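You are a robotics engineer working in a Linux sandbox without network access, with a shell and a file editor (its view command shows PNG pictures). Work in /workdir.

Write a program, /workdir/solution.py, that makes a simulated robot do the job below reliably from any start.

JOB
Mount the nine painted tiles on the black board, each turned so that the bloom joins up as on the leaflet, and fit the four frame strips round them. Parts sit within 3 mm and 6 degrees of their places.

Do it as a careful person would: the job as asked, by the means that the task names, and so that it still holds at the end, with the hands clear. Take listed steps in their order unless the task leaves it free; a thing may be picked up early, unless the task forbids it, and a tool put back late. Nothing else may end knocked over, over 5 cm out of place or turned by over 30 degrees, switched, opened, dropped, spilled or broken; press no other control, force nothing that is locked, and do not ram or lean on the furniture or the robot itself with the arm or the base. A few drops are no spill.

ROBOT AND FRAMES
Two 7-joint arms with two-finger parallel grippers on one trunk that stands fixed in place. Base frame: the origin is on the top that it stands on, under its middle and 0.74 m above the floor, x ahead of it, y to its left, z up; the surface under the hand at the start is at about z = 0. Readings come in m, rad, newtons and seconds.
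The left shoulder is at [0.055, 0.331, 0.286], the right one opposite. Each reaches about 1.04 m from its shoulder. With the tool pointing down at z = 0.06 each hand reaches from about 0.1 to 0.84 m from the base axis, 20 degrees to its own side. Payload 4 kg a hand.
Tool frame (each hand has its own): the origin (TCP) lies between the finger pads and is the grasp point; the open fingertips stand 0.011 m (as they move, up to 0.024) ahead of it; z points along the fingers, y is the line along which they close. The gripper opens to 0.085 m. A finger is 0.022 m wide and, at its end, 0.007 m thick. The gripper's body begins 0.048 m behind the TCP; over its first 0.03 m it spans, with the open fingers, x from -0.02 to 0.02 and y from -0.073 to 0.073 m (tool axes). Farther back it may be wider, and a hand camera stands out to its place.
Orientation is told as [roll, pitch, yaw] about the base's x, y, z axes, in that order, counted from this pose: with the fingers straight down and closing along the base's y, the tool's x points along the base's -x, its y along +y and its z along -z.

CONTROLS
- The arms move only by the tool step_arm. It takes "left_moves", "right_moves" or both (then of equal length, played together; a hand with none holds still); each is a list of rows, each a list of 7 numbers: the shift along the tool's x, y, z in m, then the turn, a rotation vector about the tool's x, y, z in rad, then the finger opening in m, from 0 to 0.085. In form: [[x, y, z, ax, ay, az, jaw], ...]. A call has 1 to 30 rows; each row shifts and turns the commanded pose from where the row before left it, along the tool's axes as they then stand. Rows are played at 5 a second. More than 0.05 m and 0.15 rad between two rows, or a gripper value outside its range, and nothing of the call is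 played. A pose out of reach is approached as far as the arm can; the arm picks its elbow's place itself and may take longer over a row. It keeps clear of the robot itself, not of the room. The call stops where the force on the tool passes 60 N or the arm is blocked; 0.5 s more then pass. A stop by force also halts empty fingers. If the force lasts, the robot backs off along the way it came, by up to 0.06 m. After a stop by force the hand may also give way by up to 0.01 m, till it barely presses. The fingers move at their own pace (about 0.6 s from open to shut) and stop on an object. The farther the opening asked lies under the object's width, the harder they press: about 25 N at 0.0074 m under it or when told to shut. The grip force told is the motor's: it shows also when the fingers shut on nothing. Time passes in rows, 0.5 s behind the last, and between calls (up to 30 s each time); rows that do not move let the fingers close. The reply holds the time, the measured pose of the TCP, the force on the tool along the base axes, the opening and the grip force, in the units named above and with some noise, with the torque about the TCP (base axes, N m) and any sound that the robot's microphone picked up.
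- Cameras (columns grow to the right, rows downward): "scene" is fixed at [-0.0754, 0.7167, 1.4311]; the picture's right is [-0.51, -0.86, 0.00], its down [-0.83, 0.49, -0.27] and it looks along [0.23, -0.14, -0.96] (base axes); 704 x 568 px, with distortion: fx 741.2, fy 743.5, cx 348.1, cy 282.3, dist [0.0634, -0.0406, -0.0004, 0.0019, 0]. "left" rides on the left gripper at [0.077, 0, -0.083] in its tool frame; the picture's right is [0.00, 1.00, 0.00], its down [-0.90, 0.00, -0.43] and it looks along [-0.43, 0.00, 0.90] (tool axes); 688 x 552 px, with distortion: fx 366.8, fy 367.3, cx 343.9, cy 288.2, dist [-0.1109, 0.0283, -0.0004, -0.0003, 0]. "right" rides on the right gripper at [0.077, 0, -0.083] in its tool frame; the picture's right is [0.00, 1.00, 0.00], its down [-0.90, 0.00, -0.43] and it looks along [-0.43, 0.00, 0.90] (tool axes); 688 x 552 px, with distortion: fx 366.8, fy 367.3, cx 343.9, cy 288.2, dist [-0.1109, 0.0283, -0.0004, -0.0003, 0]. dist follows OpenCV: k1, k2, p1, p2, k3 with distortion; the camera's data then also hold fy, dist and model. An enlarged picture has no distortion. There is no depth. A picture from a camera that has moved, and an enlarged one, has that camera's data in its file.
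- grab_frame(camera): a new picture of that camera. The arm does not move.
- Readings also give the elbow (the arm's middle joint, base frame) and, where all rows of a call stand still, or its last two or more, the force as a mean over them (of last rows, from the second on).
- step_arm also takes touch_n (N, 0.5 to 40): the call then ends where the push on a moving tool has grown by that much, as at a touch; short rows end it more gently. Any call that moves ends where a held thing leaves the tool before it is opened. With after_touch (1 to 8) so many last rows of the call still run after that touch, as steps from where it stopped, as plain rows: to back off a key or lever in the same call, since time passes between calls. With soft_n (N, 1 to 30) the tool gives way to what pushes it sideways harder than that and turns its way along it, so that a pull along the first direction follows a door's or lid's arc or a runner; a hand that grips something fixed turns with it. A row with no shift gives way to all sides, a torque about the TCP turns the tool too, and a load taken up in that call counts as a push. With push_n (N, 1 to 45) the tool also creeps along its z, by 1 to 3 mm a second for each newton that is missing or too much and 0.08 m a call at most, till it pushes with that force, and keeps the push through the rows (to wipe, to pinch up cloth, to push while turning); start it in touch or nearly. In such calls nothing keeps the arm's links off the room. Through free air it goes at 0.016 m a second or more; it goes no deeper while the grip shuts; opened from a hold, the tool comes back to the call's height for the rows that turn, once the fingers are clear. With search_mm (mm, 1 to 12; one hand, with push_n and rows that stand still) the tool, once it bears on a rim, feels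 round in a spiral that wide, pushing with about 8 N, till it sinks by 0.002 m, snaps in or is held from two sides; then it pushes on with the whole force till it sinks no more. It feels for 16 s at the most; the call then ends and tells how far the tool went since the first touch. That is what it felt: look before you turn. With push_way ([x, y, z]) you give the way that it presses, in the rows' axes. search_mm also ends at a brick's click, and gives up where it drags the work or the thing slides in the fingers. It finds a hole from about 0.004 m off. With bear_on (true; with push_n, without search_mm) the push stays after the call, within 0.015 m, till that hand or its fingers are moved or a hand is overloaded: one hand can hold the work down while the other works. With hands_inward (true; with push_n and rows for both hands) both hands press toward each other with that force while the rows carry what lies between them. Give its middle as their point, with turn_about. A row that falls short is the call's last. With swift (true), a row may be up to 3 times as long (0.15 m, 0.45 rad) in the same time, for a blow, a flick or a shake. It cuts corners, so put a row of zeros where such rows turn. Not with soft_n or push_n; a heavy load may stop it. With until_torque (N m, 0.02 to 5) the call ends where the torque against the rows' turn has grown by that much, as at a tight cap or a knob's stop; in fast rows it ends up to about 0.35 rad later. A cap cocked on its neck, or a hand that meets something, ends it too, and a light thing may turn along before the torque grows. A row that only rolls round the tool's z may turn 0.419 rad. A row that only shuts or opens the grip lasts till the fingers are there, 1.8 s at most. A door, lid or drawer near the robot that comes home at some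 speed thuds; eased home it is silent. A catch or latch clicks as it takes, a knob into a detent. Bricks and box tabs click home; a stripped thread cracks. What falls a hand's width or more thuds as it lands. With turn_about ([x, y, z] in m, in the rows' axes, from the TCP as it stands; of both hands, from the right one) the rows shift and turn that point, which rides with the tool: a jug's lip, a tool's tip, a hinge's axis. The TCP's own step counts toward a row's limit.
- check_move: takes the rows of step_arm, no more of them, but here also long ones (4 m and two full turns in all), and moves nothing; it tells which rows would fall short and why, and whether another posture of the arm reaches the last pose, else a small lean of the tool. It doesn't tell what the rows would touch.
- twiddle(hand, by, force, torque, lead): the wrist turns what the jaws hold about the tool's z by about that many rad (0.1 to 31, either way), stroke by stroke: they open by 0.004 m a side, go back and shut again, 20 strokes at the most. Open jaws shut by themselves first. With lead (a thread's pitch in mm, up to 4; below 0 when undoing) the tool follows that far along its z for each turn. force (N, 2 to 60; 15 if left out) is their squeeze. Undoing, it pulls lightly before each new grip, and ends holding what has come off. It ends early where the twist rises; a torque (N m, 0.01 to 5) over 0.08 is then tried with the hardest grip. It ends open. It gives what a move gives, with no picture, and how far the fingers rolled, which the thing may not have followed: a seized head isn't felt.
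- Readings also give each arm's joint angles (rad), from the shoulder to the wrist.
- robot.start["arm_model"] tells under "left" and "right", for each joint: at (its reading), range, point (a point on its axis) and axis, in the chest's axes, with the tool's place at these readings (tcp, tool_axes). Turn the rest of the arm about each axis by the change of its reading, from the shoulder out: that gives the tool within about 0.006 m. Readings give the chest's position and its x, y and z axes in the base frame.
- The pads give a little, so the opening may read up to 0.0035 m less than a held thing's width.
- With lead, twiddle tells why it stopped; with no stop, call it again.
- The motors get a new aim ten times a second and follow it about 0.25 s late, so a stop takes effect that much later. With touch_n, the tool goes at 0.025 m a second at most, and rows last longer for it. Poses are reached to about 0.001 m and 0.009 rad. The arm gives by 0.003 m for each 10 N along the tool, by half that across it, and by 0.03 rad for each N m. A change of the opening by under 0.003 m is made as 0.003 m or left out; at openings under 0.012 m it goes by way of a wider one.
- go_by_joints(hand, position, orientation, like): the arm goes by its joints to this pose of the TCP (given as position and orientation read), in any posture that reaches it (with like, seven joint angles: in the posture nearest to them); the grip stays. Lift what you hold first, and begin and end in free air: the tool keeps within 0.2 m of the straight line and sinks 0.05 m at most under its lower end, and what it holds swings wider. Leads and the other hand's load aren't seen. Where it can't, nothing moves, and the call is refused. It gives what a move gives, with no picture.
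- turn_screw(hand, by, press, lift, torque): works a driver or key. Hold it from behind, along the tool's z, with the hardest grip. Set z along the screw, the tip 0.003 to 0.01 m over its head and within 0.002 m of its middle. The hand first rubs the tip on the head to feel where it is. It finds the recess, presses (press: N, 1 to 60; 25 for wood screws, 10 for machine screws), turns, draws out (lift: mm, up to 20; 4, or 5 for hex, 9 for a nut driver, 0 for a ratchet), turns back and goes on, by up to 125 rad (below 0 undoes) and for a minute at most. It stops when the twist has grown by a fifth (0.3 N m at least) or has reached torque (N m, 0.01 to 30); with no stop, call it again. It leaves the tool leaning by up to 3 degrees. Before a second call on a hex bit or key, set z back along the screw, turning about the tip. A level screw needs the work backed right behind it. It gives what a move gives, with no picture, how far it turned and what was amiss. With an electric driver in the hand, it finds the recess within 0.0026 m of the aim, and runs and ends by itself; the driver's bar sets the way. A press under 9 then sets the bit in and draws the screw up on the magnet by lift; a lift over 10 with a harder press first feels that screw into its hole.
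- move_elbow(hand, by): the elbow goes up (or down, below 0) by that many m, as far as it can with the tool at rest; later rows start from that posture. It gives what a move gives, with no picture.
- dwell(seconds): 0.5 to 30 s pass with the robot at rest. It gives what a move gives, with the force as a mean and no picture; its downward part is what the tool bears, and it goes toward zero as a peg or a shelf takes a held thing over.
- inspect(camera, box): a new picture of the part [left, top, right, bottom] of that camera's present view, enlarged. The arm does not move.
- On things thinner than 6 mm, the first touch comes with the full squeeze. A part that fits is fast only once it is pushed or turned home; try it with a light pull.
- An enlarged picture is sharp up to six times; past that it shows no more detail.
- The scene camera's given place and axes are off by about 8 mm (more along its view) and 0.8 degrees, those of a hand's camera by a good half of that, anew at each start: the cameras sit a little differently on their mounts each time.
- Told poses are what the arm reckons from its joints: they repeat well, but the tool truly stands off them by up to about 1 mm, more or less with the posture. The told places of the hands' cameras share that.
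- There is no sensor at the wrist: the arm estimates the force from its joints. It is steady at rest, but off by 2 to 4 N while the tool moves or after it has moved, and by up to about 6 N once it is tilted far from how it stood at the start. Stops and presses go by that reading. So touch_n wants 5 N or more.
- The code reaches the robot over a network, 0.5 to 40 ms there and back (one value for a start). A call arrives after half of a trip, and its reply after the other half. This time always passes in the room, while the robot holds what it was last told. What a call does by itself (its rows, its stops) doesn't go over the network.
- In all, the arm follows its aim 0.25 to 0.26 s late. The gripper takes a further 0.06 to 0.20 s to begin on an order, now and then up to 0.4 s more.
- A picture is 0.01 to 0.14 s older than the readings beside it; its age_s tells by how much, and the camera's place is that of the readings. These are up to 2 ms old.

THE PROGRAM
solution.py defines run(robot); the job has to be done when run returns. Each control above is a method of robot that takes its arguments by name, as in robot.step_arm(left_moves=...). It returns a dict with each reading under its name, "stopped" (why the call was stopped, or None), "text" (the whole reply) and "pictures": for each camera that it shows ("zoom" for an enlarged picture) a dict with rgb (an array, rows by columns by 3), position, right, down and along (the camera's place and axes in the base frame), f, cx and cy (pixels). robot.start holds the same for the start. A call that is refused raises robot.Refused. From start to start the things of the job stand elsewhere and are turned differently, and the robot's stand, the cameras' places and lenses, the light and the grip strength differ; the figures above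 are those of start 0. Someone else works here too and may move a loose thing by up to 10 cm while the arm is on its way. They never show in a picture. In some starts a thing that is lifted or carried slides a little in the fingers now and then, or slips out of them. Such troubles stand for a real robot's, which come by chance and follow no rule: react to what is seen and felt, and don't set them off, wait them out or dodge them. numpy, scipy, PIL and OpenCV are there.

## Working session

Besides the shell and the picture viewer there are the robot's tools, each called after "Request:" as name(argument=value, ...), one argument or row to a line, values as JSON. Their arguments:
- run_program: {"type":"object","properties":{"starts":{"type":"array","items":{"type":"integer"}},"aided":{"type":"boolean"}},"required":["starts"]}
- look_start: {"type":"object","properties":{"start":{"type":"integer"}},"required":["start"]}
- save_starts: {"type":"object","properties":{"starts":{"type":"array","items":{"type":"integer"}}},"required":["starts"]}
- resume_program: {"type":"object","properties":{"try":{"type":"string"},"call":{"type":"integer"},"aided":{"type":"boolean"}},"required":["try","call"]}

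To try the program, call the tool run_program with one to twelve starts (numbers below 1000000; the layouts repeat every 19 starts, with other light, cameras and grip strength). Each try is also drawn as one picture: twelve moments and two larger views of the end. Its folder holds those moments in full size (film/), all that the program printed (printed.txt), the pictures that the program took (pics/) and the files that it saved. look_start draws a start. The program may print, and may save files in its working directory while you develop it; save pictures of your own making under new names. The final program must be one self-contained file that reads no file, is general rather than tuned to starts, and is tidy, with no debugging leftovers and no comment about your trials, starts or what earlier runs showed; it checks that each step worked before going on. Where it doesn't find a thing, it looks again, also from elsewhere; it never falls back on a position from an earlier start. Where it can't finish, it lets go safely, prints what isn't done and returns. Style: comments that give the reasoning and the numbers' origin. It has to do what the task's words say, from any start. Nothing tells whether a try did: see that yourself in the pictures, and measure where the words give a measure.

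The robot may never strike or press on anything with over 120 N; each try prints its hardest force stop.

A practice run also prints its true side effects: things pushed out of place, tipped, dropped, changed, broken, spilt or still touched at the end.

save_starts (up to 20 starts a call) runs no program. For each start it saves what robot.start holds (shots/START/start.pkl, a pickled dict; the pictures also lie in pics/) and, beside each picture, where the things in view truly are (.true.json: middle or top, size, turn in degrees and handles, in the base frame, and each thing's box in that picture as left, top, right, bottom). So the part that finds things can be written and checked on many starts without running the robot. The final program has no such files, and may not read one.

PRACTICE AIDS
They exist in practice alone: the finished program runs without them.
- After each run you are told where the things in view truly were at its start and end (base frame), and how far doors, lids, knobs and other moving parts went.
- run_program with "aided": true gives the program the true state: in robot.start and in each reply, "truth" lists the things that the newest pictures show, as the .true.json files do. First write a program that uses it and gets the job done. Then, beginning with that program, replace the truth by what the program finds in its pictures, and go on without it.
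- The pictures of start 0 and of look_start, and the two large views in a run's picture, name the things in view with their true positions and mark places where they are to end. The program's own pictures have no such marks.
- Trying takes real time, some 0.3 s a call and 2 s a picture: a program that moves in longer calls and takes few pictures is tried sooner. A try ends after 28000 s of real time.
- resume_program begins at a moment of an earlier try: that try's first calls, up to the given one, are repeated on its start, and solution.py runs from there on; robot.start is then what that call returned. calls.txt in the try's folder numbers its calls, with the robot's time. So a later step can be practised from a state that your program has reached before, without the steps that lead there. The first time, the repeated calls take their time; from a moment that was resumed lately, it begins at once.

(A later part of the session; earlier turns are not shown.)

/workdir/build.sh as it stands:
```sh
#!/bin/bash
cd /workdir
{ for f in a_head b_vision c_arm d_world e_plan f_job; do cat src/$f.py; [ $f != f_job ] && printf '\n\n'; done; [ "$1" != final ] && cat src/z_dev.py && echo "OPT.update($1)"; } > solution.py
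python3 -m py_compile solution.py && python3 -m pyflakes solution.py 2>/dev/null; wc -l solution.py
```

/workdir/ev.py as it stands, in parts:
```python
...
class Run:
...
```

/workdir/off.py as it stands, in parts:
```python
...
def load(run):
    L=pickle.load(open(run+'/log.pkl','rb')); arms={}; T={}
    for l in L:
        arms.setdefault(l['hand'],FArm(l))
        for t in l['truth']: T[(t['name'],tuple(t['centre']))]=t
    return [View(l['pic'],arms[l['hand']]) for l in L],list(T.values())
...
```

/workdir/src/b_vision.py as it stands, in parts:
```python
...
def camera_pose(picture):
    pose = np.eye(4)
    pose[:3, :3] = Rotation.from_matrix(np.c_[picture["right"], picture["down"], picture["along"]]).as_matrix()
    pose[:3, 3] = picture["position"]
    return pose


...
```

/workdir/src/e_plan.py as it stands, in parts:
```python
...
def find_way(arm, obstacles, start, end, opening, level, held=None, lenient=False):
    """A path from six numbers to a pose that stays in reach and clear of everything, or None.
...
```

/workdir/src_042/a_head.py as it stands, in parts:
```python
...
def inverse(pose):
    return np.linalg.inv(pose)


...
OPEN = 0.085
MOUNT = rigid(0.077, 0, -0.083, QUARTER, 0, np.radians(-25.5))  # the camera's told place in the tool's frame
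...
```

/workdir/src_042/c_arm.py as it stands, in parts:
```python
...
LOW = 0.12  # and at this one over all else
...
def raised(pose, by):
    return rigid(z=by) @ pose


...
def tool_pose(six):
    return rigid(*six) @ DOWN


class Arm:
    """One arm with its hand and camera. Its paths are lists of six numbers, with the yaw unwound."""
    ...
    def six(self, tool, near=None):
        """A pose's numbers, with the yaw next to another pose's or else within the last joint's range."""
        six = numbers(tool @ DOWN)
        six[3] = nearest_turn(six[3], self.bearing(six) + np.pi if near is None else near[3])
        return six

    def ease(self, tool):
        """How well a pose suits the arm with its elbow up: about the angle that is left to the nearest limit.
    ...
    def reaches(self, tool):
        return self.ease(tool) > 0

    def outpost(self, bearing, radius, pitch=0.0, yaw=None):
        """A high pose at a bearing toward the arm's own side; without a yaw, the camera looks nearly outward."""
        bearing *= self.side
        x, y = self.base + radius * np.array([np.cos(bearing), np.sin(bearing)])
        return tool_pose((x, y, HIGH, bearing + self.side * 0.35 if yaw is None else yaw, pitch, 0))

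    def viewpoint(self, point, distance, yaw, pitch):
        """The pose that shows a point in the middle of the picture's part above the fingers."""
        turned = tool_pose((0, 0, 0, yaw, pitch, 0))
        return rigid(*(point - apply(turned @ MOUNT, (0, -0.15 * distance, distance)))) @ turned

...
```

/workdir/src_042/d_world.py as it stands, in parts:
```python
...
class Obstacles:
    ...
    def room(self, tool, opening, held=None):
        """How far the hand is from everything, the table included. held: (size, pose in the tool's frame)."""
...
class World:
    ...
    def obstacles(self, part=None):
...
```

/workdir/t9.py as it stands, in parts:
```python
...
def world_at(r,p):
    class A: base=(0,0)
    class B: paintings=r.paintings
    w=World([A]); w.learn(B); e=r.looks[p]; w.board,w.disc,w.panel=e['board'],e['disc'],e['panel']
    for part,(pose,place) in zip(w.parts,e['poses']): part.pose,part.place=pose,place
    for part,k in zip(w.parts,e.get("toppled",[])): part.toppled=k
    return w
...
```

```bash
cd /workdir; cat > t58.py <<'EOF'
from t9 import *
r=Run('051_start100016'); w=world_at(r,30)
d=json.load(open('runs/042_start100016/pics/158_left.json')); tool=camera_pose(d)@inverse(MOUNT)
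arm=Arm.__new__(Arm); arm.side=1; arm.base=np.array([.06,.33]); w.posts=[(.06,.33,.055),(.06,-.33,.055),(0,0,.06)]; ob=w.obstacles()
at=arm.six(tool); print(np.round(at,3),arm.ease(tool),ob.room(tool,OPEN), arm.ease(raised(tool,.03)))
for k in (0,1): print(k,find_way(arm,ob,at,arm.outpost(.95,.44),OPEN,LOW,lenient=k) is not None,
   [find_way(arm,ob,at,t,OPEN,LOW,lenient=k) is not None for yaw in at[3]+np.array([0,1.5,-1.5,3]) for p in (.2,.5,-.1,.75,-.4,-.2) if arm.reaches(t:=arm.viewpoint(np.array([.552,.828,.01]),.3,yaw,p))])
for p,e in r.looks.items():
    if e['at'][1]>.8 and e['at'][2]<.13: print(p,np.round(e['at'],3),arm.ease(tool_pose(e['at'])))
EOF
python3 t58.py
```

```text
[ 5.520e-01  8.280e-01  9.900e-02  4.621e+00 -1.000e-03 -1.000e-03] 0.034960258044484105 0.017 -0.02271935248777668
0 False [False, False, False, False, False, False, False, False, False, False, False, False]
1 True [True, True, True, True, True, True, True, True, True, True, True, True]
30 [5.510e-01 8.270e-01 1.000e-01 4.618e+00 7.000e-03 4.000e-03] 0.07722370085682217
31 [ 5.520e-01  8.280e-01  7.800e-02  4.625e+00 -5.000e-03  4.000e-03] 0.07773414569712811
55 [ 2.630e-01  9.030e-01  1.000e-01  4.166e+00  6.000e-03 -2.000e-03] 0.7880727509035439
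56 [ 2.610e-01  9.020e-01  7.700e-02  4.166e+00  5.000e-03 -2.000e-03] 0.7641193806610584
60 [ 2.920e-01  8.010e-01  1.000e-01  5.509e+00 -4.000e-03 -2.000e-03] 0.6207249387570741
61 [ 2.920e-01  8.020e-01  7.700e-02  5.511e+00 -4.000e-03 -2.000e-03] 0.6573366424035219
```

```bash
cd /workdir; ./build.sh; awk 'length>120' src/[a-f]*.py; cp -r src src_052; cat sm.sh
```

```text
1962 solution.py
#!/bin/bash
# short summary of runs
for d in "$@"; do echo "== $d"; grep -E "TROUBLE|REFUSED|stopped|sound|None|False|Trace|Error|END" $d/dev.txt | cut -c1-170 | head -${N:-25}; echo "plans $(grep -c PLAN $d/dev.txt) checks-failed $(grep -c check: $d/dev.txt)"; done
```

Request:
run_program(
  starts=[500,501,502,503,504,505,506,507,508,509],
  aided=true,
)

```text
start 500: the program ran to its end; ended at 771 s after 549 calls; force stops 0; side effects: none; picture: runs/052_start500/film.png
truly, at the start (base frame, m): black mounting board middle [0.4, -0.069, 0.018], turned -93.0 degrees; blue bloom tile middle [0.392, 0.267, 0.01], turned -48.0 degrees; purple bloom tile middle [0.538, 0.313, 0.01], turned 84.0 degrees; pink bloom tile middle [0.296, 0.309, 0.01], turned 17.0 degrees; teal bloom tile middle [0.276, 0.192, 0.01], turned -24.0 degrees; white bloom tile middle [0.083, 0.148, 0.01], turned 140.0 degrees; red bloom tile middle [0.294, 0.407, 0.01], turned -179.0 degrees; green bloom tile middle [0.211, 0.054, 0.01], turned -19.0 degrees; yellow bloom tile middle [0.425, 0.368, 0.01], turned 64.0 degrees; orange bloom tile middle [0.165, 0.289, 0.01], turned -144.0 degrees; oak frame strip middle [0.306, -0.23, 0.011], turned 0.0 degrees; oak frame strip middle [0.338, -0.298, 0.011], turned -177.0 degrees; oak frame strip middle [0.385, -0.364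, 0.011], turned 175.0 degrees; oak frame strip middle [0.413, -0.479, 0.011], turned -169.0 degrees; leaflet middle [0.668, -0.024, 0.133], turned -94.0 degrees
truly, at the end (base frame, m): black mounting board middle [0.401, -0.069, 0.018], turned -93.0 degrees; blue bloom tile middle [0.338, 0.001, 0.023], turned -93.0 degrees; purple bloom tile middle [0.334, -0.065, 0.023], turned -93.0 degrees; pink bloom tile middle [0.331, -0.131, 0.023], turned -93.0 degrees; teal bloom tile middle [0.404, -0.003, 0.023], turned -93.0 degrees; white bloom tile middle [0.401, -0.068, 0.023], turned -93.0 degrees; red bloom tile middle [0.397, -0.134, 0.023], turned -94.0 degrees; green bloom tile middle [0.47, -0.006, 0.023], turned -93.0 degrees; yellow bloom tile middle [0.466, -0.072, 0.023], turned -93.0 degrees; orange bloom tile middle [0.464, -0.138, 0.023], turned -93.0 degrees; oak frame strip middle [0.407, 0.044, 0.024], turned -3.0 degrees; oak frame strip middle [0.288, -0.062, 0.024], turned 87.0 degrees; oak frame strip middle [0.513, -0.075, 0.024], turned -93.0 degrees; oak frame strip middle [0.395, -0.182, 0.024], turned 177.0 degrees; painted clock face middle [0.358, -0.585, 0.048], turned -90.0 degrees; face rest middle [0.358, -0.585, 0.023], turned -90.0 degrees
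Trouble: the left arm did not arrive: stopped in row 5 (left hand): the held thing left the tool; the commanded pose is now the measured one
Trouble: the right arm did not arrive: stopped in row 14 (right hand): the held thing left the tool; the commanded pose is now the measured one
Trouble: the right arm did not arrive: stopped in row 8 (right hand): the held thing left the tool; the commanded pose is now the measured one

start 501: the program ran to its end; ended at 738 s after 512 calls; force stops 0; side effects: none; picture: runs/052_start501/film.png
truly, at the start (base frame, m): black mounting board middle [0.362, -0.074, 0.018], turned -84.0 degrees; blue bloom tile middle [0.375, 0.403, 0.01], turned 108.0 degrees; purple bloom tile middle [0.572, 0.36, 0.01], turned 144.0 degrees; pink bloom tile middle [0.348, 0.26, 0.01], turned -35.0 degrees; teal bloom tile middle [0.547, 0.231, 0.01], turned 6.0 degrees; white bloom tile middle [0.089, 0.232, 0.01], turned -145.0 degrees; red bloom tile middle [0.439, 0.13, 0.01], turned 167.0 degrees; green bloom tile middle [0.281, 0.366, 0.01], turned 133.0 degrees; yellow bloom tile middle [0.364, 0.124, 0.01], turned -89.0 degrees; orange bloom tile middle [0.158, 0.09, 0.01], turned 0.0 degrees; oak frame strip middle [0.358, -0.235, 0.011], turned 0.0 degrees; oak frame strip middle [0.328, -0.29, 0.011], turned 0.0 degrees; oak frame strip middle [0.358, -0.339, 0.011], turned -1.0 degrees; oak frame strip middle [0.225, -0.418, 0.011], turned -179.0 degrees; leaflet middle [0.663, -0.066, 0.133], turned -90.0 degrees
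truly, at the end (base frame, m): black mounting board middle [0.362, -0.074, 0.018], turned -84.0 degrees; blue bloom tile middle [0.29, -0.016, 0.023], turned -84.0 degrees; purple bloom tile middle [0.297, -0.081, 0.023], turned -83.0 degrees; pink bloom tile middle [0.304, -0.146, 0.023], turned -84.0 degrees; teal bloom tile middle [0.355, -0.008, 0.023], turned -83.0 degrees; white bloom tile middle [0.362, -0.074, 0.023], turned -84.0 degrees; red bloom tile middle [0.369, -0.139, 0.023], turned -84.0 degrees; green bloom tile middle [0.421, -0.002, 0.023], turned -84.0 degrees; yellow bloom tile middle [0.428, -0.067, 0.023], turned -84.0 degrees; orange bloom tile middle [0.435, -0.132, 0.023], turned -84.0 degrees; oak frame strip middle [0.375, -0.186, 0.024], turned -174.0 degrees; oak frame strip middle [0.351, 0.038, 0.024], turned 6.0 degrees; oak frame strip middle [0.251, -0.086, 0.024], turned 96.0 degrees; oak frame strip middle [0.475, -0.062, 0.024], turned -84.0 degrees; painted clock face middle [0.358, -0.585, 0.048], turned -90.0 degrees; face rest middle [0.358, -0.585, 0.023], turned -90.0 degrees
Trouble: the left arm did not arrive: stopped in row 8 (left hand): the held thing left the tool; the commanded pose is now the measured one
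Trouble: the jaws did not close on frame strip 3

start 502: the program ran to its end; ended at 640 s after 454 calls; force stops 0; side effects: none; picture: runs/052_start502/film.png
truly, at the start (base frame, m): black mounting board middle [0.389, -0.001, 0.018], turned -89.0 degrees; blue bloom tile middle [0.136, 0.129, 0.01], turned 11.0 degrees; purple bloom tile middle [0.464, 0.42, 0.01], turned 11.0 degrees; pink bloom tile middle [0.251, 0.185, 0.01], turned -91.0 degrees; teal bloom tile middle [0.526, 0.322, 0.01], turned -116.0 degrees; white bloom tile middle [0.5, 0.19, 0.01], turned 80.0 degrees; red bloom tile middle [0.268, 0.363, 0.01], turned 31.0 degrees; green bloom tile middle [0.189, -0.021, 0.01], turned 174.0 degrees; yellow bloom tile middle [0.416, 0.315, 0.01], turned 2.0 degrees; orange bloom tile middle [0.142, 0.259, 0.01], turned -173.0 degrees; oak frame strip middle [0.427, -0.175, 0.011], turned -4.0 degrees; oak frame strip middle [0.375, -0.228, 0.011], turned -179.0 degrees; oak frame strip middle [0.418, -0.28, 0.011], turned -4.0 degrees; oak frame strip middle [0.315, -0.406, 0.011], turned -167.0 degrees; leaflet middle [0.679, -0.115, 0.133], turned -88.0 degrees
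truly, at the end (base frame, m): black mounting board middle [0.389, -0.001, 0.018], turned -89.0 degrees; blue bloom tile middle [0.323, 0.064, 0.023], turned -89.0 degrees; purple bloom tile middle [0.323, -0.003, 0.023], turned -90.0 degrees; pink bloom tile middle [0.325, -0.068, 0.023], turned -89.0 degrees; teal bloom tile middle [0.389, 0.065, 0.023], turned -89.0 degrees; white bloom tile middle [0.389, -0.001, 0.023], turned -89.0 degrees; red bloom tile middle [0.39, -0.067, 0.023], turned -90.0 degrees; green bloom tile middle [0.455, 0.066, 0.023], turned -89.0 degrees; yellow bloom tile middle [0.455, 0.0, 0.023], turned -89.0 degrees; orange bloom tile middle [0.456, -0.066, 0.023], turned -89.0 degrees; oak frame strip middle [0.391, -0.114, 0.024], turned -179.0 degrees; oak frame strip middle [0.388, 0.112, 0.024], turned 1.0 degrees; oak frame strip middle [0.502, 0.001, 0.024], turned -89.0 degrees; oak frame strip middle [0.277, -0.002, 0.024], turned 91.0 degrees; painted clock face middle [0.358, -0.535, 0.048], turned -90.0 degrees; face rest middle [0.358, -0.535, 0.023], turned -90.0 degrees

start 503: the program ran to its end; ended at 672 s after 466 calls; force stops 0; side effects: none; picture: runs/052_start503/film.png
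truly, at the start (base frame, m): black mounting board middle [0.245, 0.148, 0.018], turned 7.0 degrees; blue bloom tile middle [0.436, 0.453, 0.01], turned -159.0 degrees; purple bloom tile middle [0.561, 0.521, 0.01], turned -31.0 degrees; pink bloom tile middle [0.169, 0.421, 0.01], turned 22.0 degrees; teal bloom tile middle [0.517, 0.331, 0.01], turned 169.0 degrees; white bloom tile middle [0.141, 0.562, 0.01], turned 105.0 degrees; red bloom tile middle [0.319, 0.586, 0.01], turned 91.0 degrees; green bloom tile middle [0.357, 0.439, 0.01], turned 91.0 degrees; yellow bloom tile middle [0.438, 0.355, 0.01], turned 170.0 degrees; orange bloom tile middle [0.638, 0.397, 0.01], turned 138.0 degrees; oak frame strip middle [0.357, -0.171, 0.011], turned -19.0 degrees; oak frame strip middle [0.304, -0.049, 0.011], turned -5.0 degrees; oak frame strip middle [0.473, 0.106, 0.011], turned -94.0 degrees; oak frame strip middle [0.352, -0.285, 0.011], turned -4.0 degrees; leaflet middle [0.642, 0.024, 0.133], turned -100.0 degrees
truly, at the end (base frame, m): black mounting board middle [0.245, 0.148, 0.018], turned 7.0 degrees; blue bloom tile middle [0.172, 0.206, 0.023], turned -83.0 degrees; purple bloom tile middle [0.179, 0.14, 0.023], turned -83.0 degrees; pink bloom tile middle [0.188, 0.075, 0.023], turned -83.0 degrees; teal bloom tile middle [0.237, 0.214, 0.023], turned -83.0 degrees; white bloom tile middle [0.245, 0.148, 0.023], turned -84.0 degrees; red bloom tile middle [0.253, 0.083, 0.023], turned -84.0 degrees; green bloom tile middle [0.302, 0.222, 0.023], turned -83.0 degrees; yellow bloom tile middle [0.311, 0.156, 0.023], turned -83.0 degrees; orange bloom tile middle [0.319, 0.091, 0.023], turned -83.0 degrees; oak frame strip middle [0.232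, 0.26, 0.024], turned 7.0 degrees; oak frame strip middle [0.259, 0.036, 0.024], turned -173.0 degrees; oak frame strip middle [0.357, 0.162, 0.024], turned -83.0 degrees; oak frame strip middle [0.133, 0.135, 0.024], turned 97.0 degrees; clock movement middle [0.268, -0.775, 0.025], turned -84.0 degrees; pin holder middle [0.403, -0.833, 0.013], turned -90.0 degrees
Trouble: the left arm did not arrive: stopped in row 7 (left hand): the held thing left the tool; the commanded pose is now the measured one

start 504: the program ran to its end; ended at 667 s after 458 calls; force stops 0; side effects: none; picture: runs/052_start504/film.png
truly, at the start (base frame, m): black mounting board middle [0.326, 0.069, 0.018], turned 178.0 degrees; blue bloom tile middle [0.14, 0.174, 0.01], turned 116.0 degrees; purple bloom tile middle [0.373, 0.39, 0.01], turned 92.0 degrees; pink bloom tile middle [0.395, 0.465, 0.01], turned -14.0 degrees; teal bloom tile middle [0.49, 0.383, 0.01], turned -17.0 degrees; white bloom tile middle [0.234, 0.394, 0.01], turned -169.0 degrees; red bloom tile middle [0.501, 0.252, 0.01], turned 75.0 degrees; green bloom tile middle [0.103, 0.456, 0.01], turned -146.0 degrees; yellow bloom tile middle [0.528, 0.482, 0.01], turned -62.0 degrees; orange bloom tile middle [0.255, 0.285, 0.01], turned -159.0 degrees; oak frame strip middle [0.363, -0.09, 0.011], turned -1.0 degrees; oak frame strip middle [0.381, -0.14, 0.011], turned -177.0 degrees; oak frame strip middle [0.358, -0.189, 0.011], turned -1.0 degrees; oak frame strip middle [0.236, -0.241, 0.011], turned 6.0 degrees; leaflet middle [0.666, 0.193, 0.133], turned -92.0 degrees
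truly, at the end (base frame, m): black mounting board middle [0.326, 0.069, 0.018], turned 178.0 degrees; blue bloom tile middle [0.263, 0.137, 0.023], turned -92.0 degrees; purple bloom tile middle [0.26, 0.071, 0.023], turned -92.0 degrees; pink bloom tile middle [0.257, 0.005, 0.023], turned -92.0 degrees; teal bloom tile middle [0.328, 0.135, 0.023], turned -92.0 degrees; white bloom tile middle [0.327, 0.069, 0.023], turned -92.0 degrees; red bloom tile middle [0.324, 0.004, 0.023], turned -92.0 degrees; green bloom tile middle [0.395, 0.133, 0.023], turned -92.0 degrees; yellow bloom tile middle [0.392, 0.067, 0.023], turned -92.0 degrees; orange bloom tile middle [0.39, 0.001, 0.023], turned -92.0 degrees; oak frame strip middle [0.213, 0.073, 0.024], turned 88.0 degrees; oak frame strip middle [0.439, 0.065, 0.024], turned -92.0 degrees; oak frame strip middle [0.331, 0.182, 0.024], turned -2.0 degrees; oak frame strip middle [0.322, -0.043, 0.024], turned 178.0 degrees; clock movement middle [0.268, -0.825, 0.025], turned -84.0 degrees; painted clock face middle [0.358, -0.435, 0.048], turned -90.0 degrees

start 505: the program ran to its end; ended at 833 s after 544 calls; force stops 0; side effects: none; picture: runs/052_start505/film.png
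truly, at the start (base frame, m): black mounting board middle [0.412, 0.018, 0.018], turned -90.0 degrees; blue bloom tile middle [0.346, 0.264, 0.01], turned 51.0 degrees; purple bloom tile middle [0.158, 0.277, 0.01], turned -66.0 degrees; pink bloom tile middle [0.193, 0.465, 0.01], turned -16.0 degrees; teal bloom tile middle [0.252, 0.303, 0.01], turned 94.0 degrees; white bloom tile middle [0.559, 0.395, 0.01], turned -93.0 degrees; red bloom tile middle [0.443, 0.253, 0.01], turned 21.0 degrees; green bloom tile middle [0.442, 0.501, 0.01], turned -20.0 degrees; yellow bloom tile middle [0.161, 0.036, 0.01], turned 176.0 degrees; orange bloom tile middle [0.341, 0.413, 0.01], turned 110.0 degrees; oak frame strip middle [0.335, -0.132, 0.011], turned -2.0 degrees; oak frame strip middle [0.23, -0.224, 0.011], turned 176.0 degrees; oak frame strip middle [0.368, -0.404, 0.011], turned -6.0 degrees; oak frame strip middle [0.333, -0.308, 0.011], turned -171.0 degrees; leaflet middle [0.662, 0.132, 0.133], turned -91.0 degrees
truly, at the end (base frame, m): black mounting board middle [0.412, 0.018, 0.018], turned -90.0 degrees; blue bloom tile middle [0.346, 0.084, 0.023], turned -90.0 degrees; purple bloom tile middle [0.347, 0.019, 0.023], turned -90.0 degrees; pink bloom tile middle [0.347, -0.048, 0.023], turned -90.0 degrees; teal bloom tile middle [0.412, 0.085, 0.023], turned -90.0 degrees; white bloom tile middle [0.412, 0.019, 0.023], turned -91.0 degrees; red bloom tile middle [0.412, -0.048, 0.023], turned -90.0 degrees; green bloom tile middle [0.478, 0.085, 0.023], turned -90.0 degrees; yellow bloom tile middle [0.478, 0.019, 0.023], turned -90.0 degrees; orange bloom tile middle [0.478, -0.047, 0.023], turned -90.0 degrees; oak frame strip middle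 [0.3, 0.018, 0.024], turned 90.0 degrees; oak frame strip middle [0.412, -0.095, 0.024], turned -180.0 degrees; oak frame strip middle [0.525, 0.018, 0.024], turned -90.0 degrees; oak frame strip middle [0.413, 0.131, 0.024], turned 0.0 degrees; painted clock face middle [0.358, -0.485, 0.048], turned -90.0 degrees; face rest middle [0.358, -0.485, 0.023], turned -90.0 degrees
Trouble: the right arm did not arrive: stopped in row 8 (right hand): the held thing left the tool; the commanded pose is now the measured one

start 506: the program ran to its end; ended at 719 s after 488 calls; force stops 0; side effects: none; picture: runs/052_start506/film.png
truly, at the start (base frame, m): black mounting board middle [0.234, 0.129, 0.018], turned -98.0 degrees; blue bloom tile middle [0.232, 0.333, 0.01], turned 65.0 degrees; purple bloom tile middle [0.371, 0.443, 0.01], turned 118.0 degrees; pink bloom tile middle [0.268, 0.458, 0.01], turned -159.0 degrees; teal bloom tile middle [0.447, 0.291, 0.01], turned -115.0 degrees; white bloom tile middle [0.268, 0.556, 0.01], turned 5.0 degrees; red bloom tile middle [0.493, 0.414, 0.01], turned 165.0 degrees; green bloom tile middle [0.076, 0.445, 0.01], turned 150.0 degrees; yellow bloom tile middle [0.36, 0.585, 0.01], turned 70.0 degrees; orange bloom tile middle [0.616, 0.461, 0.01], turned 136.0 degrees; oak frame strip middle [0.358, -0.035, 0.011], turned 0.0 degrees; oak frame strip middle [0.348, -0.077, 0.011], turned 0.0 degrees; oak frame strip middle [0.406, -0.124, 0.011], turned -4.0 degrees; oak frame strip middle [0.315, -0.231, 0.011], turned 148.0 degrees; leaflet middle [0.63, 0.135, 0.133], turned -84.0 degrees
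truly, at the end (base frame, m): black mounting board middle [0.234, 0.129, 0.018], turned -98.0 degrees; blue bloom tile middle [0.177, 0.203, 0.023], turned -98.0 degrees; purple bloom tile middle [0.169, 0.139, 0.023], turned -98.0 degrees; pink bloom tile middle [0.158, 0.073, 0.023], turned -99.0 degrees; teal bloom tile middle [0.244, 0.194, 0.023], turned -99.0 degrees; white bloom tile middle [0.234, 0.129, 0.023], turned -98.0 degrees; red bloom tile middle [0.224, 0.064, 0.023], turned -98.0 degrees; green bloom tile middle [0.308, 0.185, 0.023], turned -98.0 degrees; yellow bloom tile middle [0.299, 0.12, 0.023], turned -99.0 degrees; orange bloom tile middle [0.289, 0.055, 0.023], turned -99.0 degrees; oak frame strip middle [0.218, 0.018, 0.024], turned 172.0 degrees; oak frame strip middle [0.25, 0.241, 0.024], turned -9.0 degrees; oak frame strip middle [0.345, 0.112, 0.024], turned -99.0 degrees; oak frame strip middle [0.122, 0.145, 0.024], turned 82.0 degrees; clock movement middle [0.268, -0.775, 0.025], turned -84.0 degrees; pin holder middle [0.403, -0.833, 0.013], turned -90.0 degrees

start 507: the program ran to its end; ended at 734 s after 501 calls; force stops 0; side effects: none; picture: runs/052_start507/film.png
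truly, at the start (base frame, m): black mounting board middle [0.392, 0.033, 0.018], turned 170.0 degrees; blue bloom tile middle [0.369, 0.483, 0.01], turned -13.0 degrees; purple bloom tile middle [0.552, 0.28, 0.01], turned -117.0 degrees; pink bloom tile middle [0.158, 0.206, 0.01], turned -94.0 degrees; teal bloom tile middle [0.145, 0.042, 0.01], turned -120.0 degrees; red bloom tile middle [0.284, 0.258, 0.01], turned 80.0 degrees; green bloom tile middle [0.315, 0.394, 0.01], turned -17.0 degrees; yellow bloom tile middle [0.414, 0.324, 0.01], turned -64.0 degrees; orange bloom tile middle [0.186, 0.333, 0.01], turned -17.0 degrees; oak frame strip middle [0.348, -0.172, 0.011], turned -175.0 degrees; oak frame strip middle [0.43, -0.409, 0.011], turned 177.0 degrees; oak frame strip middle [0.24, -0.241, 0.011], turned 5.0 degrees; oak frame strip middle [0.437, -0.32, 0.011], turned 175.0 degrees; leaflet middle [0.662, -0.037, 0.133], turned -90.0 degrees
truly, at the end (base frame, m): black mounting board middle [0.392, 0.033, 0.018], turned 170.0 degrees; blue bloom tile middle [0.338, 0.109, 0.023], turned -100.0 degrees; purple bloom tile middle [0.327, 0.045, 0.023], turned -100.0 degrees; pink bloom tile middle [0.316, -0.02, 0.023], turned -99.0 degrees; teal bloom tile middle [0.403, 0.099, 0.023], turned -100.0 degrees; white bloom tile middle [0.392, 0.034, 0.023], turned -100.0 degrees; red bloom tile middle [0.381, -0.032, 0.023], turned -100.0 degrees; green bloom tile middle [0.468, 0.087, 0.023], turned -100.0 degrees; yellow bloom tile middle [0.457, 0.022, 0.023], turned -100.0 degrees; orange bloom tile middle [0.445, -0.044, 0.023], turned -100.0 degrees; oak frame strip middle [0.281, 0.052, 0.024], turned 80.0 degrees; oak frame strip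 middle [0.411, 0.144, 0.024], turned -10.0 degrees; oak frame strip middle [0.373, -0.078, 0.024], turned 170.0 degrees; oak frame strip middle [0.503, 0.013, 0.024], turned -100.0 degrees; painted clock face middle [0.358, -0.485, 0.048], turned -90.0 degrees; clock movement middle [0.268, -0.875, 0.025], turned -84.0 degrees

start 508: the program ran to its end; ended at 666 s after 475 calls; force stops 0; side effects: none; picture: runs/052_start508/film.png
truly, at the start (base frame, m): black mounting board middle [0.326, -0.095, 0.018], turned -79.0 degrees; blue bloom tile middle [0.293, 0.325, 0.01], turned -69.0 degrees; purple bloom tile middle [0.574, 0.247, 0.01], turned -166.0 degrees; pink bloom tile middle [0.277, 0.213, 0.01], turned -171.0 degrees; teal bloom tile middle [0.446, 0.366, 0.01], turned -162.0 degrees; white bloom tile middle [0.241, 0.097, 0.01], turned -19.0 degrees; red bloom tile middle [0.088, 0.195, 0.01], turned 79.0 degrees; green bloom tile middle [0.171, 0.195, 0.01], turned -16.0 degrees; yellow bloom tile middle [0.435, 0.104, 0.01], turned 136.0 degrees; orange bloom tile middle [0.405, 0.281, 0.01], turned 15.0 degrees; oak frame strip middle [0.328, -0.277, 0.011], turned 6.0 degrees; oak frame strip middle [0.257, -0.345, 0.011], turned 177.0 degrees; oak frame strip middle [0.395, -0.396, 0.011], turned -2.0 degrees; oak frame strip middle [0.289, -0.468, 0.011], turned 12.0 degrees; leaflet middle [0.628, -0.032, 0.133], turned -90.0 degrees
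truly, at the end (base frame, m): black mounting board middle [0.326, -0.095, 0.018], turned -79.0 degrees; blue bloom tile middle [0.248, -0.044, 0.023], turned -79.0 degrees; purple bloom tile middle [0.262, -0.108, 0.023], turned -79.0 degrees; pink bloom tile middle [0.275, -0.172, 0.023], turned -78.0 degrees; teal bloom tile middle [0.313, -0.03, 0.023], turned -79.0 degrees; white bloom tile middle [0.326, -0.094, 0.023], turned -79.0 degrees; red bloom tile middle [0.34, -0.159, 0.023], turned -79.0 degrees; green bloom tile middle [0.377, -0.017, 0.023], turned -78.0 degrees; yellow bloom tile middle [0.391, -0.081, 0.023], turned -79.0 degrees; orange bloom tile middle [0.404, -0.146, 0.023], turned -78.0 degrees; oak frame strip middle [0.438, -0.073, 0.024], turned -79.0 degrees; oak frame strip middle [0.349, -0.206, 0.024], turned -168.0 degrees; oak frame strip middle [0.304, 0.015, 0.024], turned 11.0 degrees; oak frame strip middle [0.216, -0.117, 0.024], turned 102.0 degrees; painted clock face middle [0.358, -0.635, 0.048], turned -90.0 degrees; face rest middle [0.358, -0.635, 0.023], turned -90.0 degrees

start 509: the program ran to its end; ended at 675 s after 485 calls; force stops 0; side effects: none; picture: runs/052_start509/film.png
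truly, at the start (base frame, m): black mounting board middle [0.38, -0.058, 0.018], turned -88.0 degrees; blue bloom tile middle [0.416, 0.307, 0.01], turned 63.0 degrees; purple bloom tile middle [0.159, 0.389, 0.01], turned -15.0 degrees; pink bloom tile middle [0.141, 0.044, 0.01], turned -78.0 degrees; teal bloom tile middle [0.515, 0.235, 0.01], turned 105.0 degrees; white bloom tile middle [0.298, 0.311, 0.01], turned -34.0 degrees; red bloom tile middle [0.387, 0.139, 0.01], turned 33.0 degrees; green bloom tile middle [0.296, 0.153, 0.01], turned 87.0 degrees; yellow bloom tile middle [0.217, 0.193, 0.01], turned 65.0 degrees; orange bloom tile middle [0.12, 0.215, 0.01], turned 2.0 degrees; oak frame strip middle [0.415, -0.227, 0.011], turned -6.0 degrees; oak frame strip middle [0.368, -0.314, 0.011], turned -177.0 degrees; oak frame strip middle [0.248, -0.499, 0.011], turned -6.0 degrees; oak frame strip middle [0.308, -0.374, 0.011], turned 174.0 degrees; leaflet middle [0.668, -0.076, 0.133], turned -90.0 degrees; painted clock face middle [0.358, -0.585, 0.048], turned -90.0 degrees
truly, at the end (base frame, m): black mounting board middle [0.38, -0.058, 0.018], turned -88.0 degrees; blue bloom tile middle [0.312, 0.005, 0.023], turned -88.0 degrees; purple bloom tile middle [0.315, -0.06, 0.023], turned -88.0 degrees; pink bloom tile middle [0.317, -0.126, 0.023], turned -88.0 degrees; teal bloom tile middle [0.379, 0.008, 0.023], turned -88.0 degrees; white bloom tile middle [0.38, -0.058, 0.023], turned -88.0 degrees; red bloom tile middle [0.382, -0.124, 0.023], turned -88.0 degrees; green bloom tile middle [0.444, 0.01, 0.023], turned -88.0 degrees; yellow bloom tile middle [0.447, -0.056, 0.023], turned -88.0 degrees; orange bloom tile middle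 [0.449, -0.122, 0.023], turned -88.0 degrees; oak frame strip middle [0.493, -0.054, 0.024], turned -89.0 degrees; oak frame strip middle [0.267, -0.062, 0.024], turned 92.0 degrees; oak frame strip middle [0.377, 0.055, 0.024], turned 2.0 degrees; oak frame strip middle [0.384, -0.171, 0.024], turned -178.0 degrees; painted clock face middle [0.358, -0.585, 0.048], turned -90.0 degrees; face rest middle [0.358, -0.585, 0.023], turned -90.0 degrees
Trouble: the jaws did not close on the tile for row 2, column 1
```

```bash
cd /workdir && cat build.sh && ./build.sh final && wc solution.py && awk 'length>120' solution.py | wc -l && ls && python3 -m pyflakes solution.py 2>&1 | head
```

```text
#!/bin/bash
cd /workdir
{ for f in a_head b_vision c_arm d_world e_plan f_job; do cat src/$f.py; [ $f != f_job ] && printf '\n\n'; done; [ "$1" != final ] && cat src/z_dev.py && echo "OPT.update($1)"; } > solution.py
python3 -m py_compile solution.py && python3 -m pyflakes solution.py 2>/dev/null; wc -l solution.py
1807 solution.py
 1807 11804 91445 solution.py
0
__pycache__
build.sh
dr.sh
ev.py
exp1.py
exp2.py
exp_lib.py
exp_tip.py
final_029.py
final_039.py
final_040.py
final_042.py
fit2.py
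fitboard.py
geo.py
hand.py
layouts.pkl
leaf0.py
mont.py
off.py
p17.py
p18.py
pics
r0.txt
r1.txt
ra.pkl
rb.pkl
rc.pkl
runs
shots
sight1.pkl
simplan.py
simrand.py
sm.sh
solution.py
sp0.txt
sp1.txt
src
src_020
src_026
src_027
src_029
src_031
src_034
src_037
src_040
src_042
src_052
start0
sub.py
t1.py
t10.py
t11.py
t12.py
t13.py
t14.py
t15.py
t16.py
t17.py
t18.py
t19.py
t2.py
t20.py
t21.py
t22.py
t23.py
t24.py
t25.py
t26.py
t27.py
t28.py
t29.py
t3.py
t30.py
t31.py
t32.py
t33.py
t34.py
t35.py
t36.py
t37.py
t38.py
t39.py
t4.py
t40.py
t41.py
t42.py
t43.py
t44.py
t45.py
t46.py
t47.py
t48.py
t49.py
t5.py
t50.py
t51.py
t52.py
t53.py
t54.py
t55.py
t56.py
t57.py
t58.py
t6.py
t7.py
t8.py
t9.py
tab.py
v
xlib.py
python3.13: No module named pyflakes
```

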